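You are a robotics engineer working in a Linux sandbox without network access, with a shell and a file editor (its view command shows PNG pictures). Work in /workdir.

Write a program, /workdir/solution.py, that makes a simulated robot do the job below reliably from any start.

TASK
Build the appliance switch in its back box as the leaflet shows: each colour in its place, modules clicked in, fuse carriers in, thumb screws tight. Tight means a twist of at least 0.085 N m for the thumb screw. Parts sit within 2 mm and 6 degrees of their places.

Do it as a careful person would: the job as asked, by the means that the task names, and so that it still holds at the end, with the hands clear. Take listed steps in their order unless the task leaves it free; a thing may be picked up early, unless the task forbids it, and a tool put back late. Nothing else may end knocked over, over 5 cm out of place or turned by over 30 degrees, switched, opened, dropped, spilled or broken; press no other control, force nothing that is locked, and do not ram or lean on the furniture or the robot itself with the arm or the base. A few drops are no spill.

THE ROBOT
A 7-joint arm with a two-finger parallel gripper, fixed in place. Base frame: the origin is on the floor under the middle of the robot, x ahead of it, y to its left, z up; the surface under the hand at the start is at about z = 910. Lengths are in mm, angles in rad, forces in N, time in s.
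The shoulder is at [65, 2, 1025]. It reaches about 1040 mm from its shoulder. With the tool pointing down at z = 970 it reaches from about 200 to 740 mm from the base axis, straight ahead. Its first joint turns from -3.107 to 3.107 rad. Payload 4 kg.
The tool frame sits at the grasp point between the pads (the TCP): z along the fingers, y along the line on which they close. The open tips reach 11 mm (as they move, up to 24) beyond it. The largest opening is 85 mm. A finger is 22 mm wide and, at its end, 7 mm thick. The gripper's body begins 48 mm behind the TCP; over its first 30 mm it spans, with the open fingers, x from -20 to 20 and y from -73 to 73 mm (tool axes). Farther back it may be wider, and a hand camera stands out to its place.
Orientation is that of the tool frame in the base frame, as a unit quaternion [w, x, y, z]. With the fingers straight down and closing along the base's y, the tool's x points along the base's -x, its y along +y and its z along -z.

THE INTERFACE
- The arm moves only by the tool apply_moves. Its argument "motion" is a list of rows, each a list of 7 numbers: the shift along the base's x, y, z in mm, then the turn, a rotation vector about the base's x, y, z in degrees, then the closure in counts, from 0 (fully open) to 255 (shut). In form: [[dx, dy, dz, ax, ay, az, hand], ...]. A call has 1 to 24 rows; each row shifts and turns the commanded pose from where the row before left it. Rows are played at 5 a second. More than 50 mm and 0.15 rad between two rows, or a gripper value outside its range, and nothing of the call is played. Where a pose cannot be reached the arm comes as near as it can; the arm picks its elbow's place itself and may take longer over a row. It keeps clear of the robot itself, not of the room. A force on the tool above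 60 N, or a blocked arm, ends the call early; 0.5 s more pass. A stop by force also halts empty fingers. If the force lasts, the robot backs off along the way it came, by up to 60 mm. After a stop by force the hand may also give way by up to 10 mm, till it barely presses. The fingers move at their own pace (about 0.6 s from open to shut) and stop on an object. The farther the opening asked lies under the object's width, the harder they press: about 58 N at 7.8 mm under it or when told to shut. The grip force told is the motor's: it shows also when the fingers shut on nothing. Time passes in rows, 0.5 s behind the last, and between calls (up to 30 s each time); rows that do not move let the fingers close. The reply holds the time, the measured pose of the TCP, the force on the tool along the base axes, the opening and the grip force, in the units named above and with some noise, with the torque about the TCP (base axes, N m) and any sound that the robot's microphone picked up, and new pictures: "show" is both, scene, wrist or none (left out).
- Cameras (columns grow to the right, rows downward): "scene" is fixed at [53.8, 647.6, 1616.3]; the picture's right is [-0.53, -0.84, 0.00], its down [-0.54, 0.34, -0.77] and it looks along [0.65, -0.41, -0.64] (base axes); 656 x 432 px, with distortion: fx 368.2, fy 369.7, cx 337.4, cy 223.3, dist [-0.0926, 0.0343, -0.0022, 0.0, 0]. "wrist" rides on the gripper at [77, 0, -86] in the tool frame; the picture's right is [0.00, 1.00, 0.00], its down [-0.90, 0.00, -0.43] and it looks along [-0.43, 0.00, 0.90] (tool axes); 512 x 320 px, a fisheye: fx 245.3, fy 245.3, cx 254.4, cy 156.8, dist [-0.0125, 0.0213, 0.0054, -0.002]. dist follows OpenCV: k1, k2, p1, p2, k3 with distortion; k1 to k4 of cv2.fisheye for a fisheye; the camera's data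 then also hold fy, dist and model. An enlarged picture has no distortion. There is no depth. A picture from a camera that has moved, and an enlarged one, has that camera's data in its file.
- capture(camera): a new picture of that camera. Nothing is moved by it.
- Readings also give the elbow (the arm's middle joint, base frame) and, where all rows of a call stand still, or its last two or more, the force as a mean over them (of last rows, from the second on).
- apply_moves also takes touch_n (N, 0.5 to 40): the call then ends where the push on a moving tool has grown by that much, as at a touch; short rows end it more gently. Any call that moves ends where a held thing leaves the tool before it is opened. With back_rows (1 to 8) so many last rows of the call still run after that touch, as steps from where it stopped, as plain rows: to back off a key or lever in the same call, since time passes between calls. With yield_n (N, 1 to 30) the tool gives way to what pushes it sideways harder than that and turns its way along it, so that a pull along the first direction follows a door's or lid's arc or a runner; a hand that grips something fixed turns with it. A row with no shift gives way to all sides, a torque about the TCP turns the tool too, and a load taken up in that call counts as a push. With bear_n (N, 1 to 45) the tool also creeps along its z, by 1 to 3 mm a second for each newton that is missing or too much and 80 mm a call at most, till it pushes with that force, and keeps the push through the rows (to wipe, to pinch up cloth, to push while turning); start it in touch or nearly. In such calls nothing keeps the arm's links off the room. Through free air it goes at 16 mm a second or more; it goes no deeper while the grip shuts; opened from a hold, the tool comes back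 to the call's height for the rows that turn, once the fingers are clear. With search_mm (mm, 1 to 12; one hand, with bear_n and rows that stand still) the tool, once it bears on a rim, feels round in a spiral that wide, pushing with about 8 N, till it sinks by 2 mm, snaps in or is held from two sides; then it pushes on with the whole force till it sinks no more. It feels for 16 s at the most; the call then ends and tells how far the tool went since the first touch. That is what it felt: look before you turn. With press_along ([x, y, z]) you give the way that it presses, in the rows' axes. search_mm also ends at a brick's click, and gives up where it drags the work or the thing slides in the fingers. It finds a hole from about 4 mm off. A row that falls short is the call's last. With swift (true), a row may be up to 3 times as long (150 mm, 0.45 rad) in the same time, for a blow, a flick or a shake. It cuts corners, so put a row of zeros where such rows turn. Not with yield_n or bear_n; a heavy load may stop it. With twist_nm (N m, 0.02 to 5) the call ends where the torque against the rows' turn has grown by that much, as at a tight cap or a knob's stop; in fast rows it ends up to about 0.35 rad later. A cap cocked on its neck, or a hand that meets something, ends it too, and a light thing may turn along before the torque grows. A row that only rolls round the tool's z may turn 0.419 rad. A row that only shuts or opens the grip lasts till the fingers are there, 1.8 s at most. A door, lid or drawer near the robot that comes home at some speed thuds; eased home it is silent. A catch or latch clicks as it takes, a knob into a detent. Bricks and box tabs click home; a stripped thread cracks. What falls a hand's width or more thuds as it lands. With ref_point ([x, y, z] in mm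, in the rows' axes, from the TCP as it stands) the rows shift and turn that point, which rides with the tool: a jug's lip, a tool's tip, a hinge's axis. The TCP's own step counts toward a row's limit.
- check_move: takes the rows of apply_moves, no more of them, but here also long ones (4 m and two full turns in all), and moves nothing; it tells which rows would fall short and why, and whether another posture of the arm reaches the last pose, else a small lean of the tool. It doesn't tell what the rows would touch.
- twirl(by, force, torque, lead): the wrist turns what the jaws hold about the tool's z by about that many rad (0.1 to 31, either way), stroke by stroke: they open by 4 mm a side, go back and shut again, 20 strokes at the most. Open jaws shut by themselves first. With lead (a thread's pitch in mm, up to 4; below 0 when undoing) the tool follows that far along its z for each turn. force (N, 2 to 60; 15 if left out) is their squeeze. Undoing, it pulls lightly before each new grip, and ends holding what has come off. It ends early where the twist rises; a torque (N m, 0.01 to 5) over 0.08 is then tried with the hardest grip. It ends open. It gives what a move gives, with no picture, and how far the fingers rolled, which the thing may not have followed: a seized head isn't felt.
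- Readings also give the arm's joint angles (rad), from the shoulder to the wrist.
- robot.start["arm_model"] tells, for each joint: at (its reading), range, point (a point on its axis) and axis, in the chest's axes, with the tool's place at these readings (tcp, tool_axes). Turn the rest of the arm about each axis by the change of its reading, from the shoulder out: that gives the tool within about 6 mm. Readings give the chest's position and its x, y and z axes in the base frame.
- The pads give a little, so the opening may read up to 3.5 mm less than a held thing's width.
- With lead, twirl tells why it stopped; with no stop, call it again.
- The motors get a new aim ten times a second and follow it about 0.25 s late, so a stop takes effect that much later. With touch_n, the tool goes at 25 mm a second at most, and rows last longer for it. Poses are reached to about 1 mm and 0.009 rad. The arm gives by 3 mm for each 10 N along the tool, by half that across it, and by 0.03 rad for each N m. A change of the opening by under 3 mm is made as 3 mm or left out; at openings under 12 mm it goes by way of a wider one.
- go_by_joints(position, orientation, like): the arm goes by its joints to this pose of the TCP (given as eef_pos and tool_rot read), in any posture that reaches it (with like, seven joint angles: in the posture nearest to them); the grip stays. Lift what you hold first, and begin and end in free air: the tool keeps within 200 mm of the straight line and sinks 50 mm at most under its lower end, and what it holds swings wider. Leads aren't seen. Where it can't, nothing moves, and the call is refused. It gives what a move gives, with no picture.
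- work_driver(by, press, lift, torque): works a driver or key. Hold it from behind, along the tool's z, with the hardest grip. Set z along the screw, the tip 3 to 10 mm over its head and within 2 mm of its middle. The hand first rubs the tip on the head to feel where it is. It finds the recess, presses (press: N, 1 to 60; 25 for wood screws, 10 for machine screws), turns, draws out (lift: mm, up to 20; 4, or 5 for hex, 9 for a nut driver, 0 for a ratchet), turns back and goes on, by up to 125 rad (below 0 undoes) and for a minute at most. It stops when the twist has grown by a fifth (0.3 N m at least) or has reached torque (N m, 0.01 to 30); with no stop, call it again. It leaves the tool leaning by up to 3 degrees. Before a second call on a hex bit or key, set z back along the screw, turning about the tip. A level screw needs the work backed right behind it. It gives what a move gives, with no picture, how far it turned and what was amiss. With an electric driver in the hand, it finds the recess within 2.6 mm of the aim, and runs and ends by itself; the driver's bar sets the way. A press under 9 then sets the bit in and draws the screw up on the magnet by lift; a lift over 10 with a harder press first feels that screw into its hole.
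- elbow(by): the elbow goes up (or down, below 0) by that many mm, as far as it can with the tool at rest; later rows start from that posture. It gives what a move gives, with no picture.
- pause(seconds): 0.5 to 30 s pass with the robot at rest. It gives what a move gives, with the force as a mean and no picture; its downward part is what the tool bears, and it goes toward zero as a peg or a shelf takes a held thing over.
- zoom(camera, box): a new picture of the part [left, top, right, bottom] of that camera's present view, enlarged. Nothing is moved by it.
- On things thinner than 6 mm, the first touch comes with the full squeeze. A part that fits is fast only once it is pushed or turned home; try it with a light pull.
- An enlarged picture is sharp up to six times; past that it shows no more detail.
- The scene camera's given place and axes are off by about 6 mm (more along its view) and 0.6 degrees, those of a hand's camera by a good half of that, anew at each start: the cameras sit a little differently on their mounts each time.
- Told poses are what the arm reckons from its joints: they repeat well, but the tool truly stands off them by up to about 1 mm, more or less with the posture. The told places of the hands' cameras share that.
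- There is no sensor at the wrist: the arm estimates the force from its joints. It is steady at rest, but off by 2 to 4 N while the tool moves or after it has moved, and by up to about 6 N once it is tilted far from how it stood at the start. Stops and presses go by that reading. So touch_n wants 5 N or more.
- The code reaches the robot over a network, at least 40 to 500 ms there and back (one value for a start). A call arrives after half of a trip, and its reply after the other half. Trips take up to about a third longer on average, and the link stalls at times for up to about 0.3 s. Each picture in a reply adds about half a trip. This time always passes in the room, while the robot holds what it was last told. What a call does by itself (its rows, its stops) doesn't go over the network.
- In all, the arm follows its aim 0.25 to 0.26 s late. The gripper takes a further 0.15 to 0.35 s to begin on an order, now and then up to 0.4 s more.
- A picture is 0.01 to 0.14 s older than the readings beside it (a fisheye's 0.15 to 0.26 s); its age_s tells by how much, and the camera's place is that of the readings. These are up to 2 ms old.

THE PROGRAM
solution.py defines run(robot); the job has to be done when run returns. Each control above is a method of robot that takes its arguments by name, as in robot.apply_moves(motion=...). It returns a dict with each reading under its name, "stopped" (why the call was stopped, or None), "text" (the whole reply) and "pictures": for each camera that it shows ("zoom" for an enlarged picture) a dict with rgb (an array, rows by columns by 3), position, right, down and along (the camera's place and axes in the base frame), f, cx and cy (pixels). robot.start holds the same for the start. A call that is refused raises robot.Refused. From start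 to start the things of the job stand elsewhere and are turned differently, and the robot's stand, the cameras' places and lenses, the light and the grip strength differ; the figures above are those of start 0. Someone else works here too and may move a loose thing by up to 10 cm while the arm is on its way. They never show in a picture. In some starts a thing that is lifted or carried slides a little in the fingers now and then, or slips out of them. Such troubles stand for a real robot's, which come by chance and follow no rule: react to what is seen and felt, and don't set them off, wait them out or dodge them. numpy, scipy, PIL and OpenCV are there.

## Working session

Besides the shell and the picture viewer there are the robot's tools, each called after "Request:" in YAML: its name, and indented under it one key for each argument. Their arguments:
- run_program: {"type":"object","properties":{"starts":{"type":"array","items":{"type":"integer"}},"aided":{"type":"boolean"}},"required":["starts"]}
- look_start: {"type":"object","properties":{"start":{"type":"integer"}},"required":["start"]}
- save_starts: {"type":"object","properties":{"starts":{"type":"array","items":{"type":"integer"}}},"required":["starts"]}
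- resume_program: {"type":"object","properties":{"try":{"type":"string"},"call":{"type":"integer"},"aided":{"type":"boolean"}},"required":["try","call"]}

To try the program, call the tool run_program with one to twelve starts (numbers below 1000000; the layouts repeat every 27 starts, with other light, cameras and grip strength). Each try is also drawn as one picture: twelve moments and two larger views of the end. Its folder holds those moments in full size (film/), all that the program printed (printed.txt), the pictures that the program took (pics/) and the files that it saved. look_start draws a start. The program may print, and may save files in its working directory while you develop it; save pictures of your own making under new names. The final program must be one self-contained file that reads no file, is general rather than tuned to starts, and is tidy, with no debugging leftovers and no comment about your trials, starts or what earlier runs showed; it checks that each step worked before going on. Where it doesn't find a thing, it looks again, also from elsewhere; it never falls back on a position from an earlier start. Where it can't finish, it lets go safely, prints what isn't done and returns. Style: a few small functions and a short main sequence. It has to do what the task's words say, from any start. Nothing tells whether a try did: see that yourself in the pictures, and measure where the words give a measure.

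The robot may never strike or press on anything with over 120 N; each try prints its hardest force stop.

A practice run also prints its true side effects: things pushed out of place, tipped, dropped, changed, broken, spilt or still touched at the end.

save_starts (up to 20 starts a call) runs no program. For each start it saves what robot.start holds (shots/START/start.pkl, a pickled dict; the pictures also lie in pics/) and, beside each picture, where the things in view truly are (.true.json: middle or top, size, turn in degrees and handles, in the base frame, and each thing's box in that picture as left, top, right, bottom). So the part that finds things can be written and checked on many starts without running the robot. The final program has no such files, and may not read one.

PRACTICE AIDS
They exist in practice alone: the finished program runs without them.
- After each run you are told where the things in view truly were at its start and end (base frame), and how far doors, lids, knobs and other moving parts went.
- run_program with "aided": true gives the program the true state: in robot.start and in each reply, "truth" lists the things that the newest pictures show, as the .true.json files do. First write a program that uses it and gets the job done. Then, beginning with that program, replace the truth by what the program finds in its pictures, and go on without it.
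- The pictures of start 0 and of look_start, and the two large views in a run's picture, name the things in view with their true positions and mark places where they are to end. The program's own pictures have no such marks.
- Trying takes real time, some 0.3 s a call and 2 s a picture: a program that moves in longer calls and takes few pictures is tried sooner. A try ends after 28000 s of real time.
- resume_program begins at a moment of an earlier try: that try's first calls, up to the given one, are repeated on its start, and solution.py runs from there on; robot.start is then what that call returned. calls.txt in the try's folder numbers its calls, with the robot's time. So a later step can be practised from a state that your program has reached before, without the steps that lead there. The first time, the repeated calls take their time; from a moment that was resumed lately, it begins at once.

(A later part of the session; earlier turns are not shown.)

```bash
cd /workdir && wc -l src/*.py && cat src/a_geom.py src/b_shapes.py
```

```text
  131 src/a_geom.py
  106 src/b_shapes.py
  202 src/c_vision.py
  154 src/d_arm.py
  117 src/e_kinds.py
  105 src/f_room.py
  353 src/g_sight.py
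  115 src/h_plan.py
  331 src/i_work.py
   81 src/j_main.py
   37 src/z_dev.py
 1732 total
"""Builds the appliance switch in its back box, guided by the wrist camera.

Lengths are in mm, turns in degrees, joint angles in rad. A pose is a 4 x 4 matrix, and so is a
cuboid: it maps the cube from -1 to 1. The bench frame lies on the work top under the middle of
the back box, with x to the right and y to the back as seen from the FRONT label.
"""
from contextlib import suppress
from copy import copy
from dataclasses import dataclass
from functools import cached_property, lru_cache, reduce
from itertools import product

import cv2
import numpy as np
from numpy.linalg import inv, norm
from scipy.optimize import least_squares
from scipy.sparse import csgraph, csr_matrix
from scipy.spatial.transform import Rotation

X, Y, Z = np.eye(3)
SAME = np.eye(4)
NOTHING = np.zeros((0, 4, 4))


class Trouble(Exception):
    """A step did not work as planned."""


# ---------------------------------------------------------------- geometry

def pose(rotation, position=(0, 0, 0)):
    T = np.eye(4)
    T[:3, :3], T[:3, 3] = rotation, position
    return T


def shift(*by):
    return pose(np.eye(3), np.ravel(by))


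def turn(axis, degrees=1.0):
    return pose(cv2.Rodrigues(np.radians(np.asarray(axis, float) * degrees))[0])


def twist(x):
    """The pose of a shift x[:3] and a rotation vector x[3:]."""
    return pose(turn(x[3:])[:3, :3], x[:3])


def untwist(T):
    return np.r_[T[:3, 3], Rotation.from_matrix(T[:3, :3]).as_rotvec(degrees=True)]


def apart(A, B):
    """The distance and the angle between two poses."""
    d = untwist(inv(A) @ B)
    return norm(d[:3]), norm(d[3:])


def carry(T, points):
    return np.asarray(points, float) @ T[:3, :3].T + T[:3, 3]


def unit(v):
    return v / (norm(v, axis=-1, keepdims=True) + 1e-12)


def aimed(position, z, y):
    return pose(np.array([np.cross(y, z), y, z]).T, position)


def heading(v):
    return np.degrees(np.arctan2(v[1], v[0]))


def raised(T, by):
    return shift(0, 0, by) @ T


def backed(T, by):
    return T @ shift(0, 0, -by)


def between(A, B, share):
    return A @ twist(share * untwist(inv(A) @ B))


def line(start, goal, step=45):
    distance, angle = apart(start, goal)
    n = int(max(distance / step, angle / 8)) + 1
    return [between(start, goal, k / n) for k in range(1, n + 1)]


def cuboid(*spans):
    low, high = np.sort(np.array(spans, float)).T
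    return pose(np.diag(high - low) / 2, (high + low) / 2)


def grown(cuboids, by):
    return np.dstack([cuboids[..., :3] + by * unit(cuboids[..., :3].swapaxes(1, 2)).swapaxes(1, 2), cuboids[..., 3:]])


def lowest(cuboids):
    return (cuboids[..., 2, 3] - abs(cuboids[..., 2, :3]).sum(-1)).min(-1)


def gap(A, B, enough=30):
    """The least distance between two sets of cuboids, by their separating axes."""
    reach = abs(A[:, None, :3, :3]).sum(-1) + abs(B[:, :3, :3]).sum(-1)
    i, j = np.nonzero((abs(A[:, None, :3, 3] - B[:, :3, 3]) - reach).max(-1) < enough)
    if not len(i):
        return enough
    a, b = A[i, :3, :3].swapaxes(1, 2), B[j, :3, :3].swapaxes(1, 2)
    axes = unit(np.hstack([a, b, np.cross(a[:, :, None], b[:, None]).reshape(-1, 9, 3)]))
    spans = abs(axes @ np.dstack([(A[i] - B[j])[:, :3, 3:], A[i, :3, :3], B[j, :3, :3]]))
    return min(enough, (spans[..., 0] - spans[..., 1:].sum(-1)).max(1).min())


def hidden(cuboids, eye, points):
    """Which points lie behind one of the cuboids as seen from eye."""
    rays = points.reshape(-1, 3) - eye
    behind, low, high = np.zeros(len(rays), bool), np.minimum(rays.min(0), 0), np.maximum(rays.max(0), 0)
    for C in cuboids:
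        if (abs(C[:3, 3] - eye - (low + high) / 2) < abs(C[:3, :3]).sum(1) + (high - low) / 2).all():
            U = inv(C)
            slope, start = U[:3, :3] @ rays.T + 1e-12, carry(U, eye)[:, None]
            middle, half = -start / slope, 1 / abs(slope)
            behind |= (middle - half).max(0).clip(0) < (middle + half).min(0).clip(None, 1)
    return behind.reshape(points.shape[:-1])


# ---------------------------------------------------------------- shapes

NONE, ANY, DARK, LIGHT, METAL, ORANGE, RED, YELLOW, GREEN, BLUE, TAPE = range(-2, 9)


class Solid:
    """A convex prism or frustum between two rings of corners."""

    def __init__(self, low, high, paint):
        n, corners = len(low), np.vstack([low, high])
        i, j = np.arange(n), np.roll(np.arange(n), -1)
        self.paint, self.cuboid = paint, cuboid(*zip(corners.min(0), corners.max(0)))
        self.normals = unit(np.vstack([np.cross(low[j] - low, high - low), -Z, Z]))
        self.offsets = (self.normals * np.vstack([low, low[0], high[0]])).sum(1)
        self.edges = corners[np.c_[np.r_[i, i + n, j], np.r_[j, j + n, j + n]]]
        self.faces = np.c_[np.r_[i, i, i], np.r_[[n] * n, [n + 1] * n, j]]
        self.sharp = self.normals[self.faces].prod(1).sum(1) < 0.8

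    def depth(self, eye, rays):
        """At which multiple of each ray it enters the solid."""
        slope = self.normals @ rays.T + 1e-9
        t = (self.offsets - 0.02 - self.normals @ eye)[:, None] / slope
        enter, leave = np.where(slope < 0, t, 0).max(0), np.where(slope > 0, t, np.inf).min(0)
        return np.where(enter < leave, enter, np.inf)


class Shape:
    def __init__(self, *solids):
        self.solids, self.cuboids = solids, np.array([s.cuboid for s in solids])
        corners = np.vstack([s.edges[:, 0] for s in solids])
        self.middle, self.radius = (corners.min(0) + corners.max(0)) / 2, norm(np.ptp(corners, axis=0)) / 2
        self.corners, self.paints = corners, sorted({s.paint for s in solids} - {ANY})

    def cast(self, eye, rays):
        """The paint that each ray meets, and how deep it lies."""
        depths, paints = np.array([s.depth(eye, rays) for s in self.solids]), np.array([s.paint for s in self.solids])
        return np.where(np.isfinite(depths).any(0), paints[depths.argmin(0)], NONE), depths.min(0)

    def outline(self, eye):
        """Points on the edges that are seen from eye, and the edges' directions."""
        edges = []
        for s in self.solids:
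            facing = (s.normals @ eye > s.offsets)[s.faces].sum(1)
            edges += list(s.edges[(facing == 1) | (facing == 2) & s.sharp])
        start, span = np.array(edges)[:, 0], np.diff(edges, axis=1)[:, 0]
        counts = (norm(span, axis=1) / (0.8 + self.radius / 40)).round().astype(int)
        k, t = np.repeat(np.arange(len(edges)), counts), np.hstack([(np.arange(n) + 0.5) / n for n in counts if n])
        rays, directions = start[k] + t[:, None] * span[k] - eye, unit(span[k])
        aside, seen = 0.5 * unit(np.cross(rays, directions)), self.cast(eye, rays)[1] > 1
        (left, near), (right, far) = (self.cast(eye, rays + side * aside) for side in (-1, 1))
        real = (left != right) | (abs(np.minimum(near + far, 9) - 2) * norm(rays, axis=1) > 0.25)
        return eye + rays[seen & real], directions[seen & real]


def block(x, y, z, paint, at=(0, 0), taper=0):
    ring = np.array([[-1, -1], [1, -1], [1, 1], [-1, 1]]) / 2
    sizes = np.array([x, y]) - 2 * np.array([[max(-taper, 0)], [max(taper, 0)]])
    return Solid(*(np.c_[ring * size + at, [height] * 4] for size, height in zip(sizes, z)), paint)


def rod(diameters, z):
    ring = np.array([turn(Z, angle)[:2, 0] for angle in range(0, 360, 30)]) * 0.505
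    return Solid(*(np.c_[ring * d, [height] * 12] for d, height in zip(diameters, z)), METAL)


def ladder(length, width, window, z, paint, y=0):
    """A slab with a row of four windows."""
    rail, end, inner = (width - window[1]) / 2, (length - 84 - window[0]) / 2, (z[0] + 0.05, z[1] - 0.05)
    return ([block(length, rail, z, paint, (0, y + s * (width - rail) / 2)) for s in (-1, 1)]
            + [block(28 - window[0], window[1] + 1, inner, paint, (x, y)) for x in (-28, 0, 28)]
            + [block(end, window[1] + 1, inner, paint, (s * (length - end) / 2, y)) for s in (-1, 1)])


def collar(outer, inner, z, paint, at=(0, 0)):
    """A block with an upright hole through it."""
    x, y = np.subtract(outer, inner) / 2
    return ([block(x, outer[1], z, paint, (at[0] + s * (outer[0] - x) / 2, at[1])) for s in (-1, 1)]
            + [block(inner[0] + 0.5, y, (z[0], z[1] - 0.05), paint, (at[0], at[1] + s * (outer[1] - y) / 2))
               for s in (-1, 1)])


SCREW_X, ROW_Y = 60.5, 31
MODULE_BASE = (block(22, 36, (-22, -20), DARK, taper=-2), block(22, 36, (-20, 0), DARK), block(26, 42, (0, 2), DARK))
SWITCH = Shape(*MODULE_BASE, block(21, 32, (2, 12.5), LIGHT), block(21, 32, (12.5, 14), LIGHT, taper=1.5),
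               block(16, 25, (14, 17.5), ANY))
FUSE = Shape(*MODULE_BASE, *collar((21, 32), (13, 25), (2, 14), LIGHT))
MODULE = Shape(*MODULE_BASE, block(21, 32, (2, 14), LIGHT), block(15, 25, (14, 14.2), ANY))  # either of the two
FRAME = Shape(*ladder(130.4, 52.6, (23, 37), (0, 8), DARK))
CARRIER = Shape(block(12, 24, (0, 23), ORANGE), block(12, 24, (23, 24), ORANGE, taper=1),
                *(block(12.2, 4.4, (0.1, 5), YELLOW, (0, y)) for y in (-8, 8)))
SCREW = Shape(rod((1.6, 3.5), (0, 1)), rod((3.5, 3.5), (1, 15.4)), rod((8, 8), (15.4, 24.4)), rod((14, 14), (24.4, 35)))
PLATE = Shape(*(s for y in (-ROW_Y, ROW_Y) for s in ladder(146, 35, (22.6, 33.6), (0, 8), LIGHT, y)[2:]),
              *(block(146, 25.2, (0, 8), LIGHT, (0, y)) for y in (-60.4, 60.4)),
              block(2 * SCREW_X - 4.2, 28.4, (0, 8), LIGHT),
              *(block(10.4, 28.4, (0, 8), LIGHT, (x, 0)) for x in (-67.8, 67.8)),
              *(block(6, 12.1, (0, 7.95), LIGHT, (x * SCREW_X, y)) for x in (-1, 1) for y in (-8.15, 8.15)))
BOX = Shape(*collar((137.2, 131.5), (132, 126), (18, 49.1), METAL), block(132, 126, (18, 20.7), METAL),
            *(block(10.2, 126, (20.7, 41.5), METAL, (x * 60.9, 0)) for x in (-1, 1)),
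            *(block(10.2, 5, (41.5, 48.7), METAL, (x * 60.9, y)) for x in (-1, 1) for y in (-60.5, 60.5)),
            *(s for x in (-1, 1) for s in collar((10.2, 8), (4.2, 4.2), (41.5, 49.1), METAL, (x * 60.9, 0))))
PLATE_STAND = shift(285.5, -35.5, 22)
BENCH = Shape(*(block(20, 35, (0, 18), TAPE, (x, y)) for x in (-97, 97) for y in (-60, 60)),
              block(137, 132, (20, 50), METAL),
              *(block(146, 26, (22, 30), LIGHT, PLATE_STAND[:2, 3] + (0, y)) for y in (-60, 0, 60)),
              *(block(19, 96, (22, 30), LIGHT, PLATE_STAND[:2, 3] + (x, 0)) for x in (-63, 63)))
LEAFLET, LEAFLET_FOOT = (Shape(block(430, 6, (0, height), LIGHT, (0, 3))) for height in (305, 60))
```

```bash
cd /workdir && cat src/c_vision.py src/d_arm.py src/e_kinds.py
```

```text
# ---------------------------------------------------------------- vision

WOOD = np.array([1.215, 1, 0.77])
COLOURS = (21, 10, 0.46), (0, 12, 0.3), (50, 13, 0.42), (135, 40, 0.17), (233, 15, 0.25), (208, 10, 0.35)
SHIFTS = np.linspace(-1, 1, 41)


def ramp(value, zero, one):
    return np.clip((value - zero) / (one - zero), 0, 1)


def blur(image, sigma):
    return cv2.GaussianBlur(image, (0, 0), sigma)


def camera_pose(picture):
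    axes = np.array([picture["right"], picture["down"], picture["along"]]).T
    return pose(Rotation.from_matrix(axes).as_matrix(), picture["position"])


def wood_colour(rgb):
    hue, saturation, _ = cv2.split(cv2.cvtColor(rgb, cv2.COLOR_RGB2HSV))
    wood = (abs(hue - 31) < 10) & (abs(saturation - 0.37) < 0.14)
    return np.median(rgb[wood], 0) if wood.mean() > 0.05 else 0.48 * WOOD


def paint_maps(rgb):
    """For each pixel, how much it looks like each paint. Greyness and brightness count against the wood's."""
    hue, saturation, value = cv2.split(cv2.cvtColor(rgb, cv2.COLOR_RGB2HSV))
    value = value / wood_colour(rgb)[0]
    wood = np.float32((abs(hue - 30) < 12) & (saturation > 0.1) & (saturation < 0.55) & (value > 0.7))
    warmth = (cv2.blur(wood * saturation, (71, 71)) + 0.07) / (cv2.blur(wood, (71, 71)) + 0.2)
    warm = np.where(abs(hue - 220) < 60, 0.5, 1) * saturation / warmth
    grey = ramp(warm, 0.62, 0.38)
    colours = [ramp(abs((hue - middle + 180) % 360 - 180), width + 3, width - 3)
               * ramp(saturation * value / (value + 0.08), least, least + 0.1) for middle, width, least in COLOURS]
    return np.float32(np.dstack([np.maximum(grey * ramp(value, 1.0, 0.75), ramp(value, 0.33, 0.22)),
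                                 grey * ramp(value, 0.55, 0.85), ramp(warm, 0.8, 0.55), *colours]))


def edge_field(image, faint):
    """The edges of an image as unit vectors at twice their angle, so that both senses agree."""
    gx, gy = (np.atleast_3d(cv2.Sobel(image, -1, *order, scale=1 / 8)) for order in ((1, 0), (0, 1)))
    xx, yy, xy = (gx * gx).sum(-1), (gy * gy).sum(-1), (gx * gy).sum(-1)
    return np.dstack([xx - yy, 2 * xy]) / (xx + yy + faint ** 2)[..., None]


class View:
    """An enlarged picture, with its camera's pose and the cuboids of the hand that is in it."""

    def __init__(self, picture, T, hand, gains):
        self.T, self.hand = T, hand
        self.eye, self.f, self.centre = self.T[:3, 3], picture["f"], np.array([picture["cx"], picture["cy"]])
        self.rgb = blur(np.float32(picture["rgb"] * gains / 255), 0.8)
        self.size = np.array(self.rgb.shape[1::-1])

    @cached_property
    def paints(self):
        return paint_maps(self.rgb)

    def project(self, points):
        v = (points - self.eye) @ self.T[:3, :3]
        return v[..., :2] / np.maximum(v[..., 2:], 1) * self.f + self.centre

    def sees(self, points, covers=NOTHING):
        inside = (abs(self.project(points) - self.size / 2) < self.size / 2 - 3).all(-1)
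        return inside & ~hidden(np.vstack([self.hand, covers]), self.eye, points)

    def onto(self, points, height):
        """Where the lines of sight through these points cross a level."""
        return self.eye + (points - self.eye) * (height - self.eye[2]) / (points[..., 2:] - self.eye[2])

    def sample(self, image, points):
        pixels = self.project(points).astype(np.float32)
        return np.dstack([cv2.remap(layer, pixels, None, cv2.INTER_LINEAR, borderMode=cv2.BORDER_REPLICATE)
                          for layer in cv2.split(image)])

    def mask(self, cuboids):
        """The pixels that the cuboids cover."""
        mask = np.zeros(self.rgb.shape[:2], np.float32)
        for C in cuboids:
            corners = self.project(carry(C, list(product((-1, 1), repeat=3)))).round().astype(np.int32)
            cv2.fillConvexPoly(mask, cv2.convexHull(corners), 1)
        return mask

    def fade(self, cuboids):
        """Takes an evenly grey thing out of the metal paint, all but the brighter things on it."""
        inside, tone = self.mask(cuboids) > 0, self.rgb[..., 2]
        if inside.any():
            self.paints[..., METAL] *= 1 - self.mask(grown(cuboids, 2)) * ramp(tone / np.median(tone[inside]), 1.35, 1.1)

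    def changes(self, before, corners):
        """Where the picture differs from an earlier one from about the same place, both showing the four corners."""
        warp = cv2.getPerspectiveTransform(np.float32(before.project(corners)), np.float32(self.project(corners)))
        then = np.log(cv2.warpPerspective(before.rgb, warp, self.size.tolist(), borderMode=cv2.BORDER_REPLICATE) + 0.04)
        now, near = np.log(self.rgb + 0.04), np.ones((5, 5))
        now -= np.median(now - then)
        return ramp(np.maximum(cv2.erode(then, near) - now, now - cv2.dilate(then, near)).max(2), 0.1, 0.25)

    def ground(self, middle, cells, cell, covers=NOTHING):
        """A level grid of points, and at each the paints, whether it is seen, and the edge field."""
        k = np.arange(-cells, cells + 1) * cell
        grid = middle + k[None, :, None] * X + k[:, None, None] * Y
        seen = self.sees(grid, covers).astype(np.float32)
        smooth = max(0.3, 0.45 * cell * self.f / norm(middle - self.eye))
        paints, tones = self.sample(blur(self.paints, smooth), grid), self.sample(blur(self.rgb, smooth), grid)
        edges = edge_field(np.sqrt(tones + 0.02), 0.03) * cv2.erode(seen, np.ones((3, 3)))[..., None]
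        return grid, np.dstack([paints * seen[..., None], seen, edges])


def template(shape, T, view, grid):
    """Weights for the layers of View.ground that favour the shape at this pose, and their mass."""
    rays = (grid - view.eye).reshape(-1, 3) @ T[:3, :3]
    paint = shape.cast(carry(inv(T), view.eye), rays)[0].reshape(grid.shape[:2])
    masks = np.float32(np.dstack([paint == p for p in shape.paints]))
    ring = np.subtract(*(cv2.dilate(np.float32(paint != NONE), np.ones((n, n))) for n in (9, 3)))[..., None]
    edges = edge_field(masks, 0.2) * 1.2
    weights = np.dstack([2 * masks - ring * masks.sum((0, 1)) / ring.sum(), -masks.sum(-1), edges])
    return np.float32(weights), masks.sum(-1) + norm(edges, axis=-1)


def search(view, shape, poses, radius, covers, cell=None):
    """Slides each pose of the shape over its level. Gives them, the best first, each with how well its seen part matches."""
    middles = [carry(T, shape.middle) for T in poses]
    middle, results, cell = np.mean(middles, 0), [], cell or 0.6 + shape.radius / 40
    extent = max(abs(view.onto(carry(T, shape.corners), middle[2]) - middle).max() for T in poses)
    inner, slack = int(extent / cell) + 5, int(radius / cell) + 1
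    grid, features = view.ground(middle, inner + slack, cell, covers)
    layers = cv2.split(features[..., shape.paints + [-3, -2, -1]])
    for T, own_middle in zip(poses, middles):
        weights, mass = template(shape, T, view, grid[slack:-slack, slack:-slack])
        scores = sum(cv2.matchTemplate(*pair, cv2.TM_CCORR) for pair in zip(layers, cv2.split(weights)))
        i, j = np.unravel_index(scores.argmax(), scores.shape)
        moved = view.onto(view.onto(own_middle, middle[2]) + grid[i + inner, j + inner] - middle, own_middle[2])
        seen = layers[-3][i:i + len(mass), j:j + len(mass)]
        results.append((scores[i, j], shift(moved - own_middle) @ T, scores[i, j] / ((mass * (0.1 + seen)).sum() + 1)))
    return [result[1:] for result in sorted(results, key=lambda result: -result[0])]


def edge_marks(view, shape, T, reach, covers):
    """The shape's visible edge points, the picture's direction across each (in mm a pixel), and for
    each of the SHIFTS across it the offset and the strength of the nearest edge of the picture."""
    points, directions = shape.outline(carry(inv(T), view.eye))
    seen = view.sees(carry(T, points), covers)
    points, directions = points[seen], directions[seen]
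    if len(points) < 5:
        raise Trouble("it is out of sight")
    scale = view.f / ((carry(T, shape.middle) - view.eye) @ view.T[:3, 2])
    pixels = view.project(carry(T, points))
    along = unit(view.project(carry(T, points + 0.1 * directions)) - pixels)
    across, k = along[:, ::-1] * [-1, 1], np.arange(-int(reach * scale) - 4, int(reach * scale) + 5)
    probes = pixels[:, None, None] + k[:, None, None] * across[:, None, None] + np.arange(-3, 4, 1.5)[:, None] * along[:, None, None]
    profiles = cv2.remap(view.rgb, probes.reshape(len(points), -1, 2).astype(np.float32), None, cv2.INTER_LINEAR,
                         borderMode=cv2.BORDER_REPLICATE).reshape(len(points), len(k), 5, 3).mean(2)
    slopes = norm(profiles[:, 2:] - profiles[:, :-2], axis=2) / 2
    before, here, after = slopes[:, :-2], slopes[:, 1:-1], slopes[:, 2:]
    contrast = here / np.sqrt(profiles[:, 2:-2].mean(2) + 0.05)
    peak = (here >= before) & (here > after) & (contrast > 0.012)
    offsets = (k[2:-2] + np.clip((before - after) / (2 * (before - 2 * here + after) - 1e-9), -0.5, 0.5)) / scale
    strengths = peak * ramp(contrast, 0.008, 0.06) ** 0.5
    distances = abs(offsets[:, None] - reach * SHIFTS[:, None]) + 0.3 * (1 - strengths[:, None]) + 99 * ~peak[:, None]
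    nearest = np.arange(len(points))[:, None], distances.argmin(2)
    return points, across / scale, offsets[nearest], strengths[nearest]


def fit(views, shape, place, sigma, covers):
    """Finds the x, of about the size sigma, for which the pose place(x) lays the shape's edges on
    the pictures' edges. Gives that pose and the share of the edges that the pictures bear out."""
    found, steps = np.zeros(len(sigma)), np.eye(len(sigma))
    for starts, reach in ((150, 2.5 * max(sigma[:3]) + 1), (20, 2), (1, 1)):
        marks = [edge_marks(view, shape, place(found * sigma), reach, covers) for view in views]
        _, across, offsets, strengths = map(np.vstack, zip(*marks))
        pixels = np.array([np.vstack([view.project(carry(T, mark[0])) for view, mark in zip(views, marks)])
                           for T in (place(x * sigma) for x in (found, *(found + 0.01 * steps)))])
        J = ((pixels[1:] - pixels[0]) * across).sum(-1).T * 100
        x = found + np.random.default_rng(0).normal(size=(starts, len(sigma))) * np.sqrt(np.c_[:starts] / 150)
        for tolerance in np.geomspace(0.3 * reach + 0.4, 0.25 + 0.8 * norm(across[0]), 8):
            moved = (x - found) @ J.T
            nearest = np.arange(len(J)), np.searchsorted(SHIFTS[:-1] * reach, moved)
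            miss = offsets[nearest] - moved
            weights = strengths[nearest] / (1 + (miss / tolerance) ** 2) ** 2
            weighted = 3 * weights[:, None] * J.T
            x += np.linalg.solve(weighted @ J + steps, weighted @ miss[..., None] - x[..., None])[..., 0]
        winner = (weights.sum(1) - (x ** 2).sum(1)).argmax()
        found = x[winner]
    return place(found * sigma), weights[winner].mean()


def refine(views, shape, T, sigma, covers=NOTHING, axes=SAME):
    """The pose fitted to the pictures, free by sigma along and about the axes, and its support."""
    pivot = pose(axes[:3, :3], carry(T, shape.middle))
    rest = inv(pivot) @ T
    return fit(views, shape, lambda x: pivot @ twist(x) @ rest, np.array(sigma, float), covers)


def best(fits):
    return max(fits, key=lambda fit: fit[1], default=(None, 0))


def likeliest(fits):
    """The first of some fits, unless a later one is clearly better borne out."""
    return reduce(lambda first, other: other if other[1] > first[1] + 0.05 else first, fits)
# ---------------------------------------------------------------- the arm

SHOULDER, UPPER_ARM, FOREARM, HAND = np.array([60, 0, 1025.]), 420.7, 314.3, 309.5
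JOINT_LOW = np.array([-2.4, -0.65, -1, 0.3, -2.0, 0.35, -2.8])
JOINT_HIGH = np.array([2.4, 1.45, 1, 2.42, 2.0, 1.98, 2.8])


def joints_for(T):
    """Joint angles with the elbow upright, for one tool pose or a stack of them."""
    d = T[..., :3, 3] - HAND * T[..., :3, 2] - SHOULDER
    bend = np.arccos(np.clip(((d * d).sum(-1) - UPPER_ARM ** 2 - FOREARM ** 2) / (2 * UPPER_ARM * FOREARM), -1, 1))
    pan = np.arctan2(d[..., 1], d[..., 0])
    lean = np.arctan2(np.hypot(d[..., 0], d[..., 1]), d[..., 2]) - np.arctan2(
        FOREARM * np.sin(bend), UPPER_ARM + FOREARM * np.cos(bend))
    forearm = Rotation.from_euler("ZY", np.c_[pan.ravel(), np.ravel(lean + bend)]).inv().as_matrix()
    M = forearm.reshape(*pan.shape, 3, 3) @ (T[..., :3, :3] * [-1, -1, 1])
    return np.stack([pan, lean, 0 * pan, bend, -np.arctan2(M[..., 1, 2], M[..., 0, 2]),
                     np.arccos(np.clip(M[..., 2, 2], -1, 1)), -np.arctan2(M[..., 2, 1], -M[..., 2, 0])], -1)


def elbow_for(q):
    return shift(SHOULDER) @ turn(Z, np.degrees(q[0])) @ turn(Y, np.degrees(q[1])) @ shift(UPPER_ARM * Z) @ turn(
        Y, np.degrees(q[3]))


def pose_for(q):
    roll, bend, spin = np.degrees(q[4:])
    return elbow_for(q) @ shift(FOREARM * Z) @ turn(Z, -roll) @ turn(Y, bend) @ turn(Z, 180 - spin) @ shift(HAND * Z)


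def home(point):
    """The pose drawn in toward the robot from a point, with the camera on the far side."""
    return pose_for([np.radians(heading(point - SHOULDER)), -0.25, 0, 1.9, 0, 0.9, 0])


def leeway(T):
    """How far (rad) the arm stays inside its working range at these tool poses."""
    q = joints_for(T)
    return np.minimum(q - JOINT_LOW, JOINT_HIGH - q).min(-1)


def tip_reach(opening):
    """How far the finger tips stand beyond the TCP."""
    return min(24.0, np.sqrt(57.15 ** 2 - (opening / 2 - 4.9) ** 2) - 32.2)


@lru_cache(None)
def fingers(shut, wide):
    """The cuboids that the fingers sweep between two openings."""
    tip = tip_reach(shut)
    return np.array([cuboid((-x, x), (side * shut / 2, side * (wide / 2 + y)), (tip - 60, tip - back))
                     for side in (-1, 1) for x, y, back in ((11, 7, 0), (11, 10, 8), (20, 14, 34), (13, 33, 41))])


PALM = np.array([cuboid((-20, 20), (-73, 73), (-112, -48)), cuboid((-42, 42), (-42, 42), (-150, -70)),
                 cuboid((-50, 50), (-50, 50), (-360, -135)), cuboid((30, 85), (-48, 48), (-187, -133)),
                 cuboid((20, 97), (-22, 22), (-135, -68))])


def body(T, load):
    """The cuboids of the forearm, the palm and the load (given in the tool frame) at a tool pose."""
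    forearm = elbow_for(joints_for(T)) @ cuboid((-48, 48), (-58, 58), (-50, FOREARM + 15))
    return np.vstack([forearm[None], T @ PALM, T @ load])


def glide(start, goal):
    """Rows along a straight line, over which the wrist's joints turn evenly."""
    a, b = joints_for(start), joints_for(goal)
    distance, angle = apart(start, goal)
    n = int(max(distance / 47, angle / 8.2)) + 1
    while True:
        rows = [pose(pose_for(a + (b - a) * t)[:3, :3], start[:3, 3] + (goal - start)[:3, 3] * t)
                for t in np.linspace(0, 1, n + 1)]
        if max(apart(*pair)[1] for pair in zip(rows, rows[1:])) < 8.3:
            return rows[1:]
        n += 1 + n // 10


class Arm:
    """The robot's controls in terms of poses. T is the measured pose of the tool, aim the commanded one."""

    def __init__(self, robot):
        self.robot = robot
        self.read(robot.start)
        self.asked, self.lens = min(self.opening, 85), robot.start["pictures"]["wrist"]
        self.camera, wood = inv(self.T) @ camera_pose(self.lens), wood_colour(np.float32(self.lens["rgb"] / 255))
        self.gains = WOOD * wood[1] / wood

    def read(self, reply):
        self.reply, self.opening = reply, reply["opening"]
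        self.T = self.aim = pose(Rotation.from_quat(np.roll(reply["tool_rot"], -1)).as_matrix(), reply["eef_pos"])
        note(self)  # dev
        return reply["stopped"]

    def play(self, poses, **options):
        """Goes through the poses, one a row. Tells why it stopped early, if it did."""
        rows = [[*(T - last)[:3, 3], *untwist(T @ inv(last))[3:], round(255 - 3 * self.asked)]
                for last, T in zip([self.aim] + poses, poses)]
        for i in range(0, len(rows), 24):
            if self.read(self.robot.apply_moves(motion=np.array(rows[i:i + 24]).tolist(), **options)):
                return self.reply["stopped"]
        if "bear_n" not in options and max(apart(self.T, poses[-1])) < 2.5:
            self.aim = between(poses[-1], self.T, 0.35)

    def move(self, poses):
        if self.play(poses):
            raise Trouble(f"the move was stopped: {self.reply['stopped']}")

    def slide(self, goal, step=20):
        self.move(line(self.aim, goal, step))

    def feel(self, goal, force=6):
        """Goes straight toward the goal until it touches something. Gives the way that is left."""
        self.play(line(self.aim, goal, 20), touch_n=force)
        return apart(self.T, goal)[0]

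    def bear(self, force, rows, **options):
        """Pushes straight down. Tells whether something was heard to snap in."""
        self.play([self.aim] * rows, bear_n=force, press_along=[0, 0, -1], **options)
        return "snap" in self.reply["text"]

    def wiggle(self, force, radius):
        """Pushes down while the tool goes round its place in a widening circle."""
        rows = [shift(radius * min(1, k / 8) * turn(Z, 45 * k)[:3, 0]) @ self.aim for k in range(1, 17)]
        self.play(rows + [self.aim] * 2, bear_n=force, press_along=[0, 0, -1])

    def grip(self, opening):
        self.asked = min(max(opening, 0), 85)
        self.play([self.aim])

    def unwind(self):
        """Spins the hand to the middle of its range."""
        for _ in range(2):
            self.slide(self.aim @ turn(Z, np.degrees(self.reply["joint angles"][6]) * 0.9))

    def straighten(self):
        """Brings the elbow upright again where it has drifted aside. To be done in free air."""
        upright = joints_for(self.T)
        if abs(self.reply["joint angles"] - upright).max() > 0.6:
            with suppress(self.robot.Refused):
                self.read(self.robot.go_by_joints(
                    position=self.reply["eef_pos"], orientation=self.reply["tool_rot"], like=upright.tolist()))

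    def view(self, point, radius):
        """An enlarged wrist picture that shows a ball around the point."""
        v, size = carry(inv(self.T @ self.camera), point), np.array(self.lens["rgb"].shape[1::-1])
        middle = [self.lens["cx"], self.lens["cy"]] + self.lens["f"] * np.arctan2(norm(v[:2]), v[2]) * unit(v[:2])
        half = int(np.clip(self.lens["f"] * np.arctan2(radius, norm(v)), 44, size.min() / 2))
        middle = np.clip(middle, half, size - half).astype(int)
        picture = self.robot.zoom(camera="wrist", box=np.r_[middle - half, middle + half].tolist())["pictures"]["zoom"]
        hand = np.vstack([fingers(round(self.opening) - 1, round(self.opening) + 2), PALM[:2]])
        return View(picture, self.T @ self.camera, self.T @ hand, self.gains)


# ---------------------------------------------------------------- the parts

@dataclass(frozen=True, eq=False)
class Grasp:
    T: np.ndarray  # the tool's pose in the part's frame
    width: float
    cost: float


@dataclass(frozen=True, eq=False)
class Kind:
    name: str
    shape: Shape
    rests: tuple  # the ways in which it can lie, each with the period of its turn about the vertical
    steady: int  # how many of those it may be put down in
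    grasps: list  # to move it about
    finals: list  # to put it into its seat
    host: Shape  # what it goes into
    entry: float  # how far above its seat it meets the host
    push: float = 0
    proud: float = 0  # how far above its seat it is let go
    period: int = 360  # the turn that leaves it the same in its seat


@dataclass(eq=False)
class Part:
    kind: Kind
    T: np.ndarray
    seated: bool = False
    sure: bool = False  # whether it has been seen from close by
    fallen: bool = False  # whether it lies anyhow, on or against other things
    faults: int = 0  # how often it could not be fitted
    felt: float = 0  # how far above its seat it was last felt

    @property
    def middle(self):
        return carry(self.T, self.kind.shape.middle)

    @property
    def cuboids(self):
        return self.T @ self.kind.shape.cuboids


SLANTS = (-60, -45, -32, -18, 0, 18, 32, 45, 60)


def grasps(point, across, width, way=-Z, tilts=(0,), cost=0):
    """Grasps that close along across, and come in along way with the fingers' leading corners to the point."""
    found = []
    for tilt, y in product(tilts, (across, -across)):
        z = carry(turn(across, tilt), way)
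        side = z - (z @ way) * way
        found.append(Grasp(aimed(point + 11 * (side - norm(side) * way) - tip_reach(width) * z, z, y), width, cost))
    return found


def all_round(centre, across, width, reach, cost=0, tilts=SLANTS):
    """Grasps that come in over each side of a part, and reach so far beyond its centre."""
    return [grasp for way in (X, Y, Z, -X, -Y, -Z) if not way @ across
            for grasp in grasps(centre + reach * way, across, width, way, tilts, cost)]


def edgeways(centre, across, width, reach):
    """Grasps that come in over the edges of a part, by which it can be rolled onto its next side."""
    ways = [carry(turn(across, angle), np.roll(across, 1)) for angle in range(45, 360, 90)]
    return [grasp for way in ways for grasp in grasps(centre + reach * way, across, width, way, (-13, 0, 13), 1)]


def module(name, shape):
    top = shape.corners[:, 2].max()
    return Kind(name, shape, ((turn(Y, -84.3), 360), (SAME, 180), (turn(X, 81.5), 360), (turn(Y, 180), 180)), 2,
                all_round(Z, Y, 42, 8) + all_round(Z, X, 26, 8, 0.3) + all_round((top - 22) / 2 * Z, Z, top + 22, 7, 1.5)
                + grasps(Z + 7 * X, Y, 42, -X, SLANTS[3:6], 1.5) + edgeways(Z, Y, 42, 4),
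                grasps(3 * Z, Y, 32), FRAME, entry=22, push=40)


MODULES, FUSES = module("module", MODULE), module("fuse module", FUSE)
LABELS = {RED: "OVEN", BLUE: "FRIDGE", GREEN: "WASHER", YELLOW: "HOOD"}
SWITCHES = {paint: module(f"{name} switch", SWITCH)
            for paint, name in ((RED, "red"), (BLUE, "blue"), (GREEN, "green"), (YELLOW, "yellow"))}
FRAMES = Kind("grid frame", FRAME, ((SAME, 180),), 1,
              [g for x, width in ((-14, 33), (0, 61), (14, 33)) for g in grasps(x * X + 1.5 * Z, X, width, -Z, SLANTS)]
              + [g for x in (-50, -25, 0, 25, 50) for g in grasps(x * X + 1.5 * Z, Y, 52.6, -Z, SLANTS, abs(x) / 50)],
              grasps(1.5 * Z, X, 61, -Z, SLANTS[3:6]), BOX, entry=7.6, push=10, period=180)
PLATE_GRASPS = [g for y in (-ROW_Y, ROW_Y) for g in grasps(np.array([14, y, 2.5]), X, 33.4)]
PLATES = Kind("face plate", PLATE, ((SAME, 180),), 1,
              [g for y in (-ROW_Y, ROW_Y) for g in grasps(np.array([14, y, 1.5]), X, 33.4, -Z, (-18, 18), 1)],
              PLATE_GRASPS, BOX, entry=17.5, proud=11.5)
SCREWS = Kind("thumb screw", SCREW, ((turn(X, 90), 360), (turn(X, 180), 1)), 1,
              [g for z, across, width, tilts, cost in ((29.5, X, 14, (-45, -22, 0, 22), 0), (21, X, 14, (0,), 1),
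                                                       (38, X, 14, (0,), 1), (17.5, Z, 35, SLANTS, 1.5),
                                                       (0, X, 3.5, (0,), 2), (4.5, X, 3.5, (-45, 45), 2))
               for g in grasps(z * Z - 5.4 * Y, across, width, -Y, tilts, cost)],
              grasps(29.5 * Z - 5.4 * Y, X, 14, -Y, (45, 60)), PLATE, entry=15.4, proud=4.4, period=20)
ON_RAIL = turn(X, 105), 360  # the rest of a screw whose shank lies on a grid frame
CARRIERS = Kind("fuse carrier", CARRIER, ((SAME, 180), (turn(Y, 90), 90), (turn(Y, -90), 0)), 3,
                [g for across, width, cost in ((X, 12, 0), (Y, 24, 0), (Z, 24, 0.5))
                 for g in all_round(12 * Z, across, width, 4, cost)
                 + all_round(12 * Z, across, width, -np.array([1.5, 7.5, 7.5]), 1.5, SLANTS[3:6])]
                + edgeways(12 * Z, Y, 24, -3.5) + edgeways(12 * Z, X, 12, -3.5),
                grasps(15 * Z, Y, 24) + grasps(15 * Z, X, 12), FUSE, entry=12, push=25, period=180)
BOXES = Kind("back box", BOX, (), 0, [], [], None, 0)

LEVEL = 49.5  # of the grid frames' top
STEPS = ([(FRAMES, shift(0, y, LEVEL - 8)) for y in (ROW_Y, -ROW_Y)]
         + [(SWITCHES[paint], shift(x, y, LEVEL))
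            for paint, x, y in ((RED, -42, ROW_Y), (BLUE, 14, ROW_Y), (GREEN, -42, -ROW_Y), (YELLOW, 14, -ROW_Y))]
         + [(FUSES, shift(x, y, LEVEL)) for y in (ROW_Y, -ROW_Y) for x in (-14, 42)]
         + [(PLATES, shift(0, 0, LEVEL))]
         + [(SCREWS, shift(x, 0, LEVEL - 7.4)) for x in (-SCREW_X, SCREW_X)]
         + [(CARRIERS, shift(x, y, LEVEL + 2)) for y in (ROW_Y, -ROW_Y) for x in (-14, 42)])


def laid(shape, R, point):
    """The shape turned by R, with its middle over the point and its underside level with it."""
    T = R @ shift(-shape.middle)
    return shift(point - carry(T, shape.corners)[:, 2].min() * Z) @ T
```

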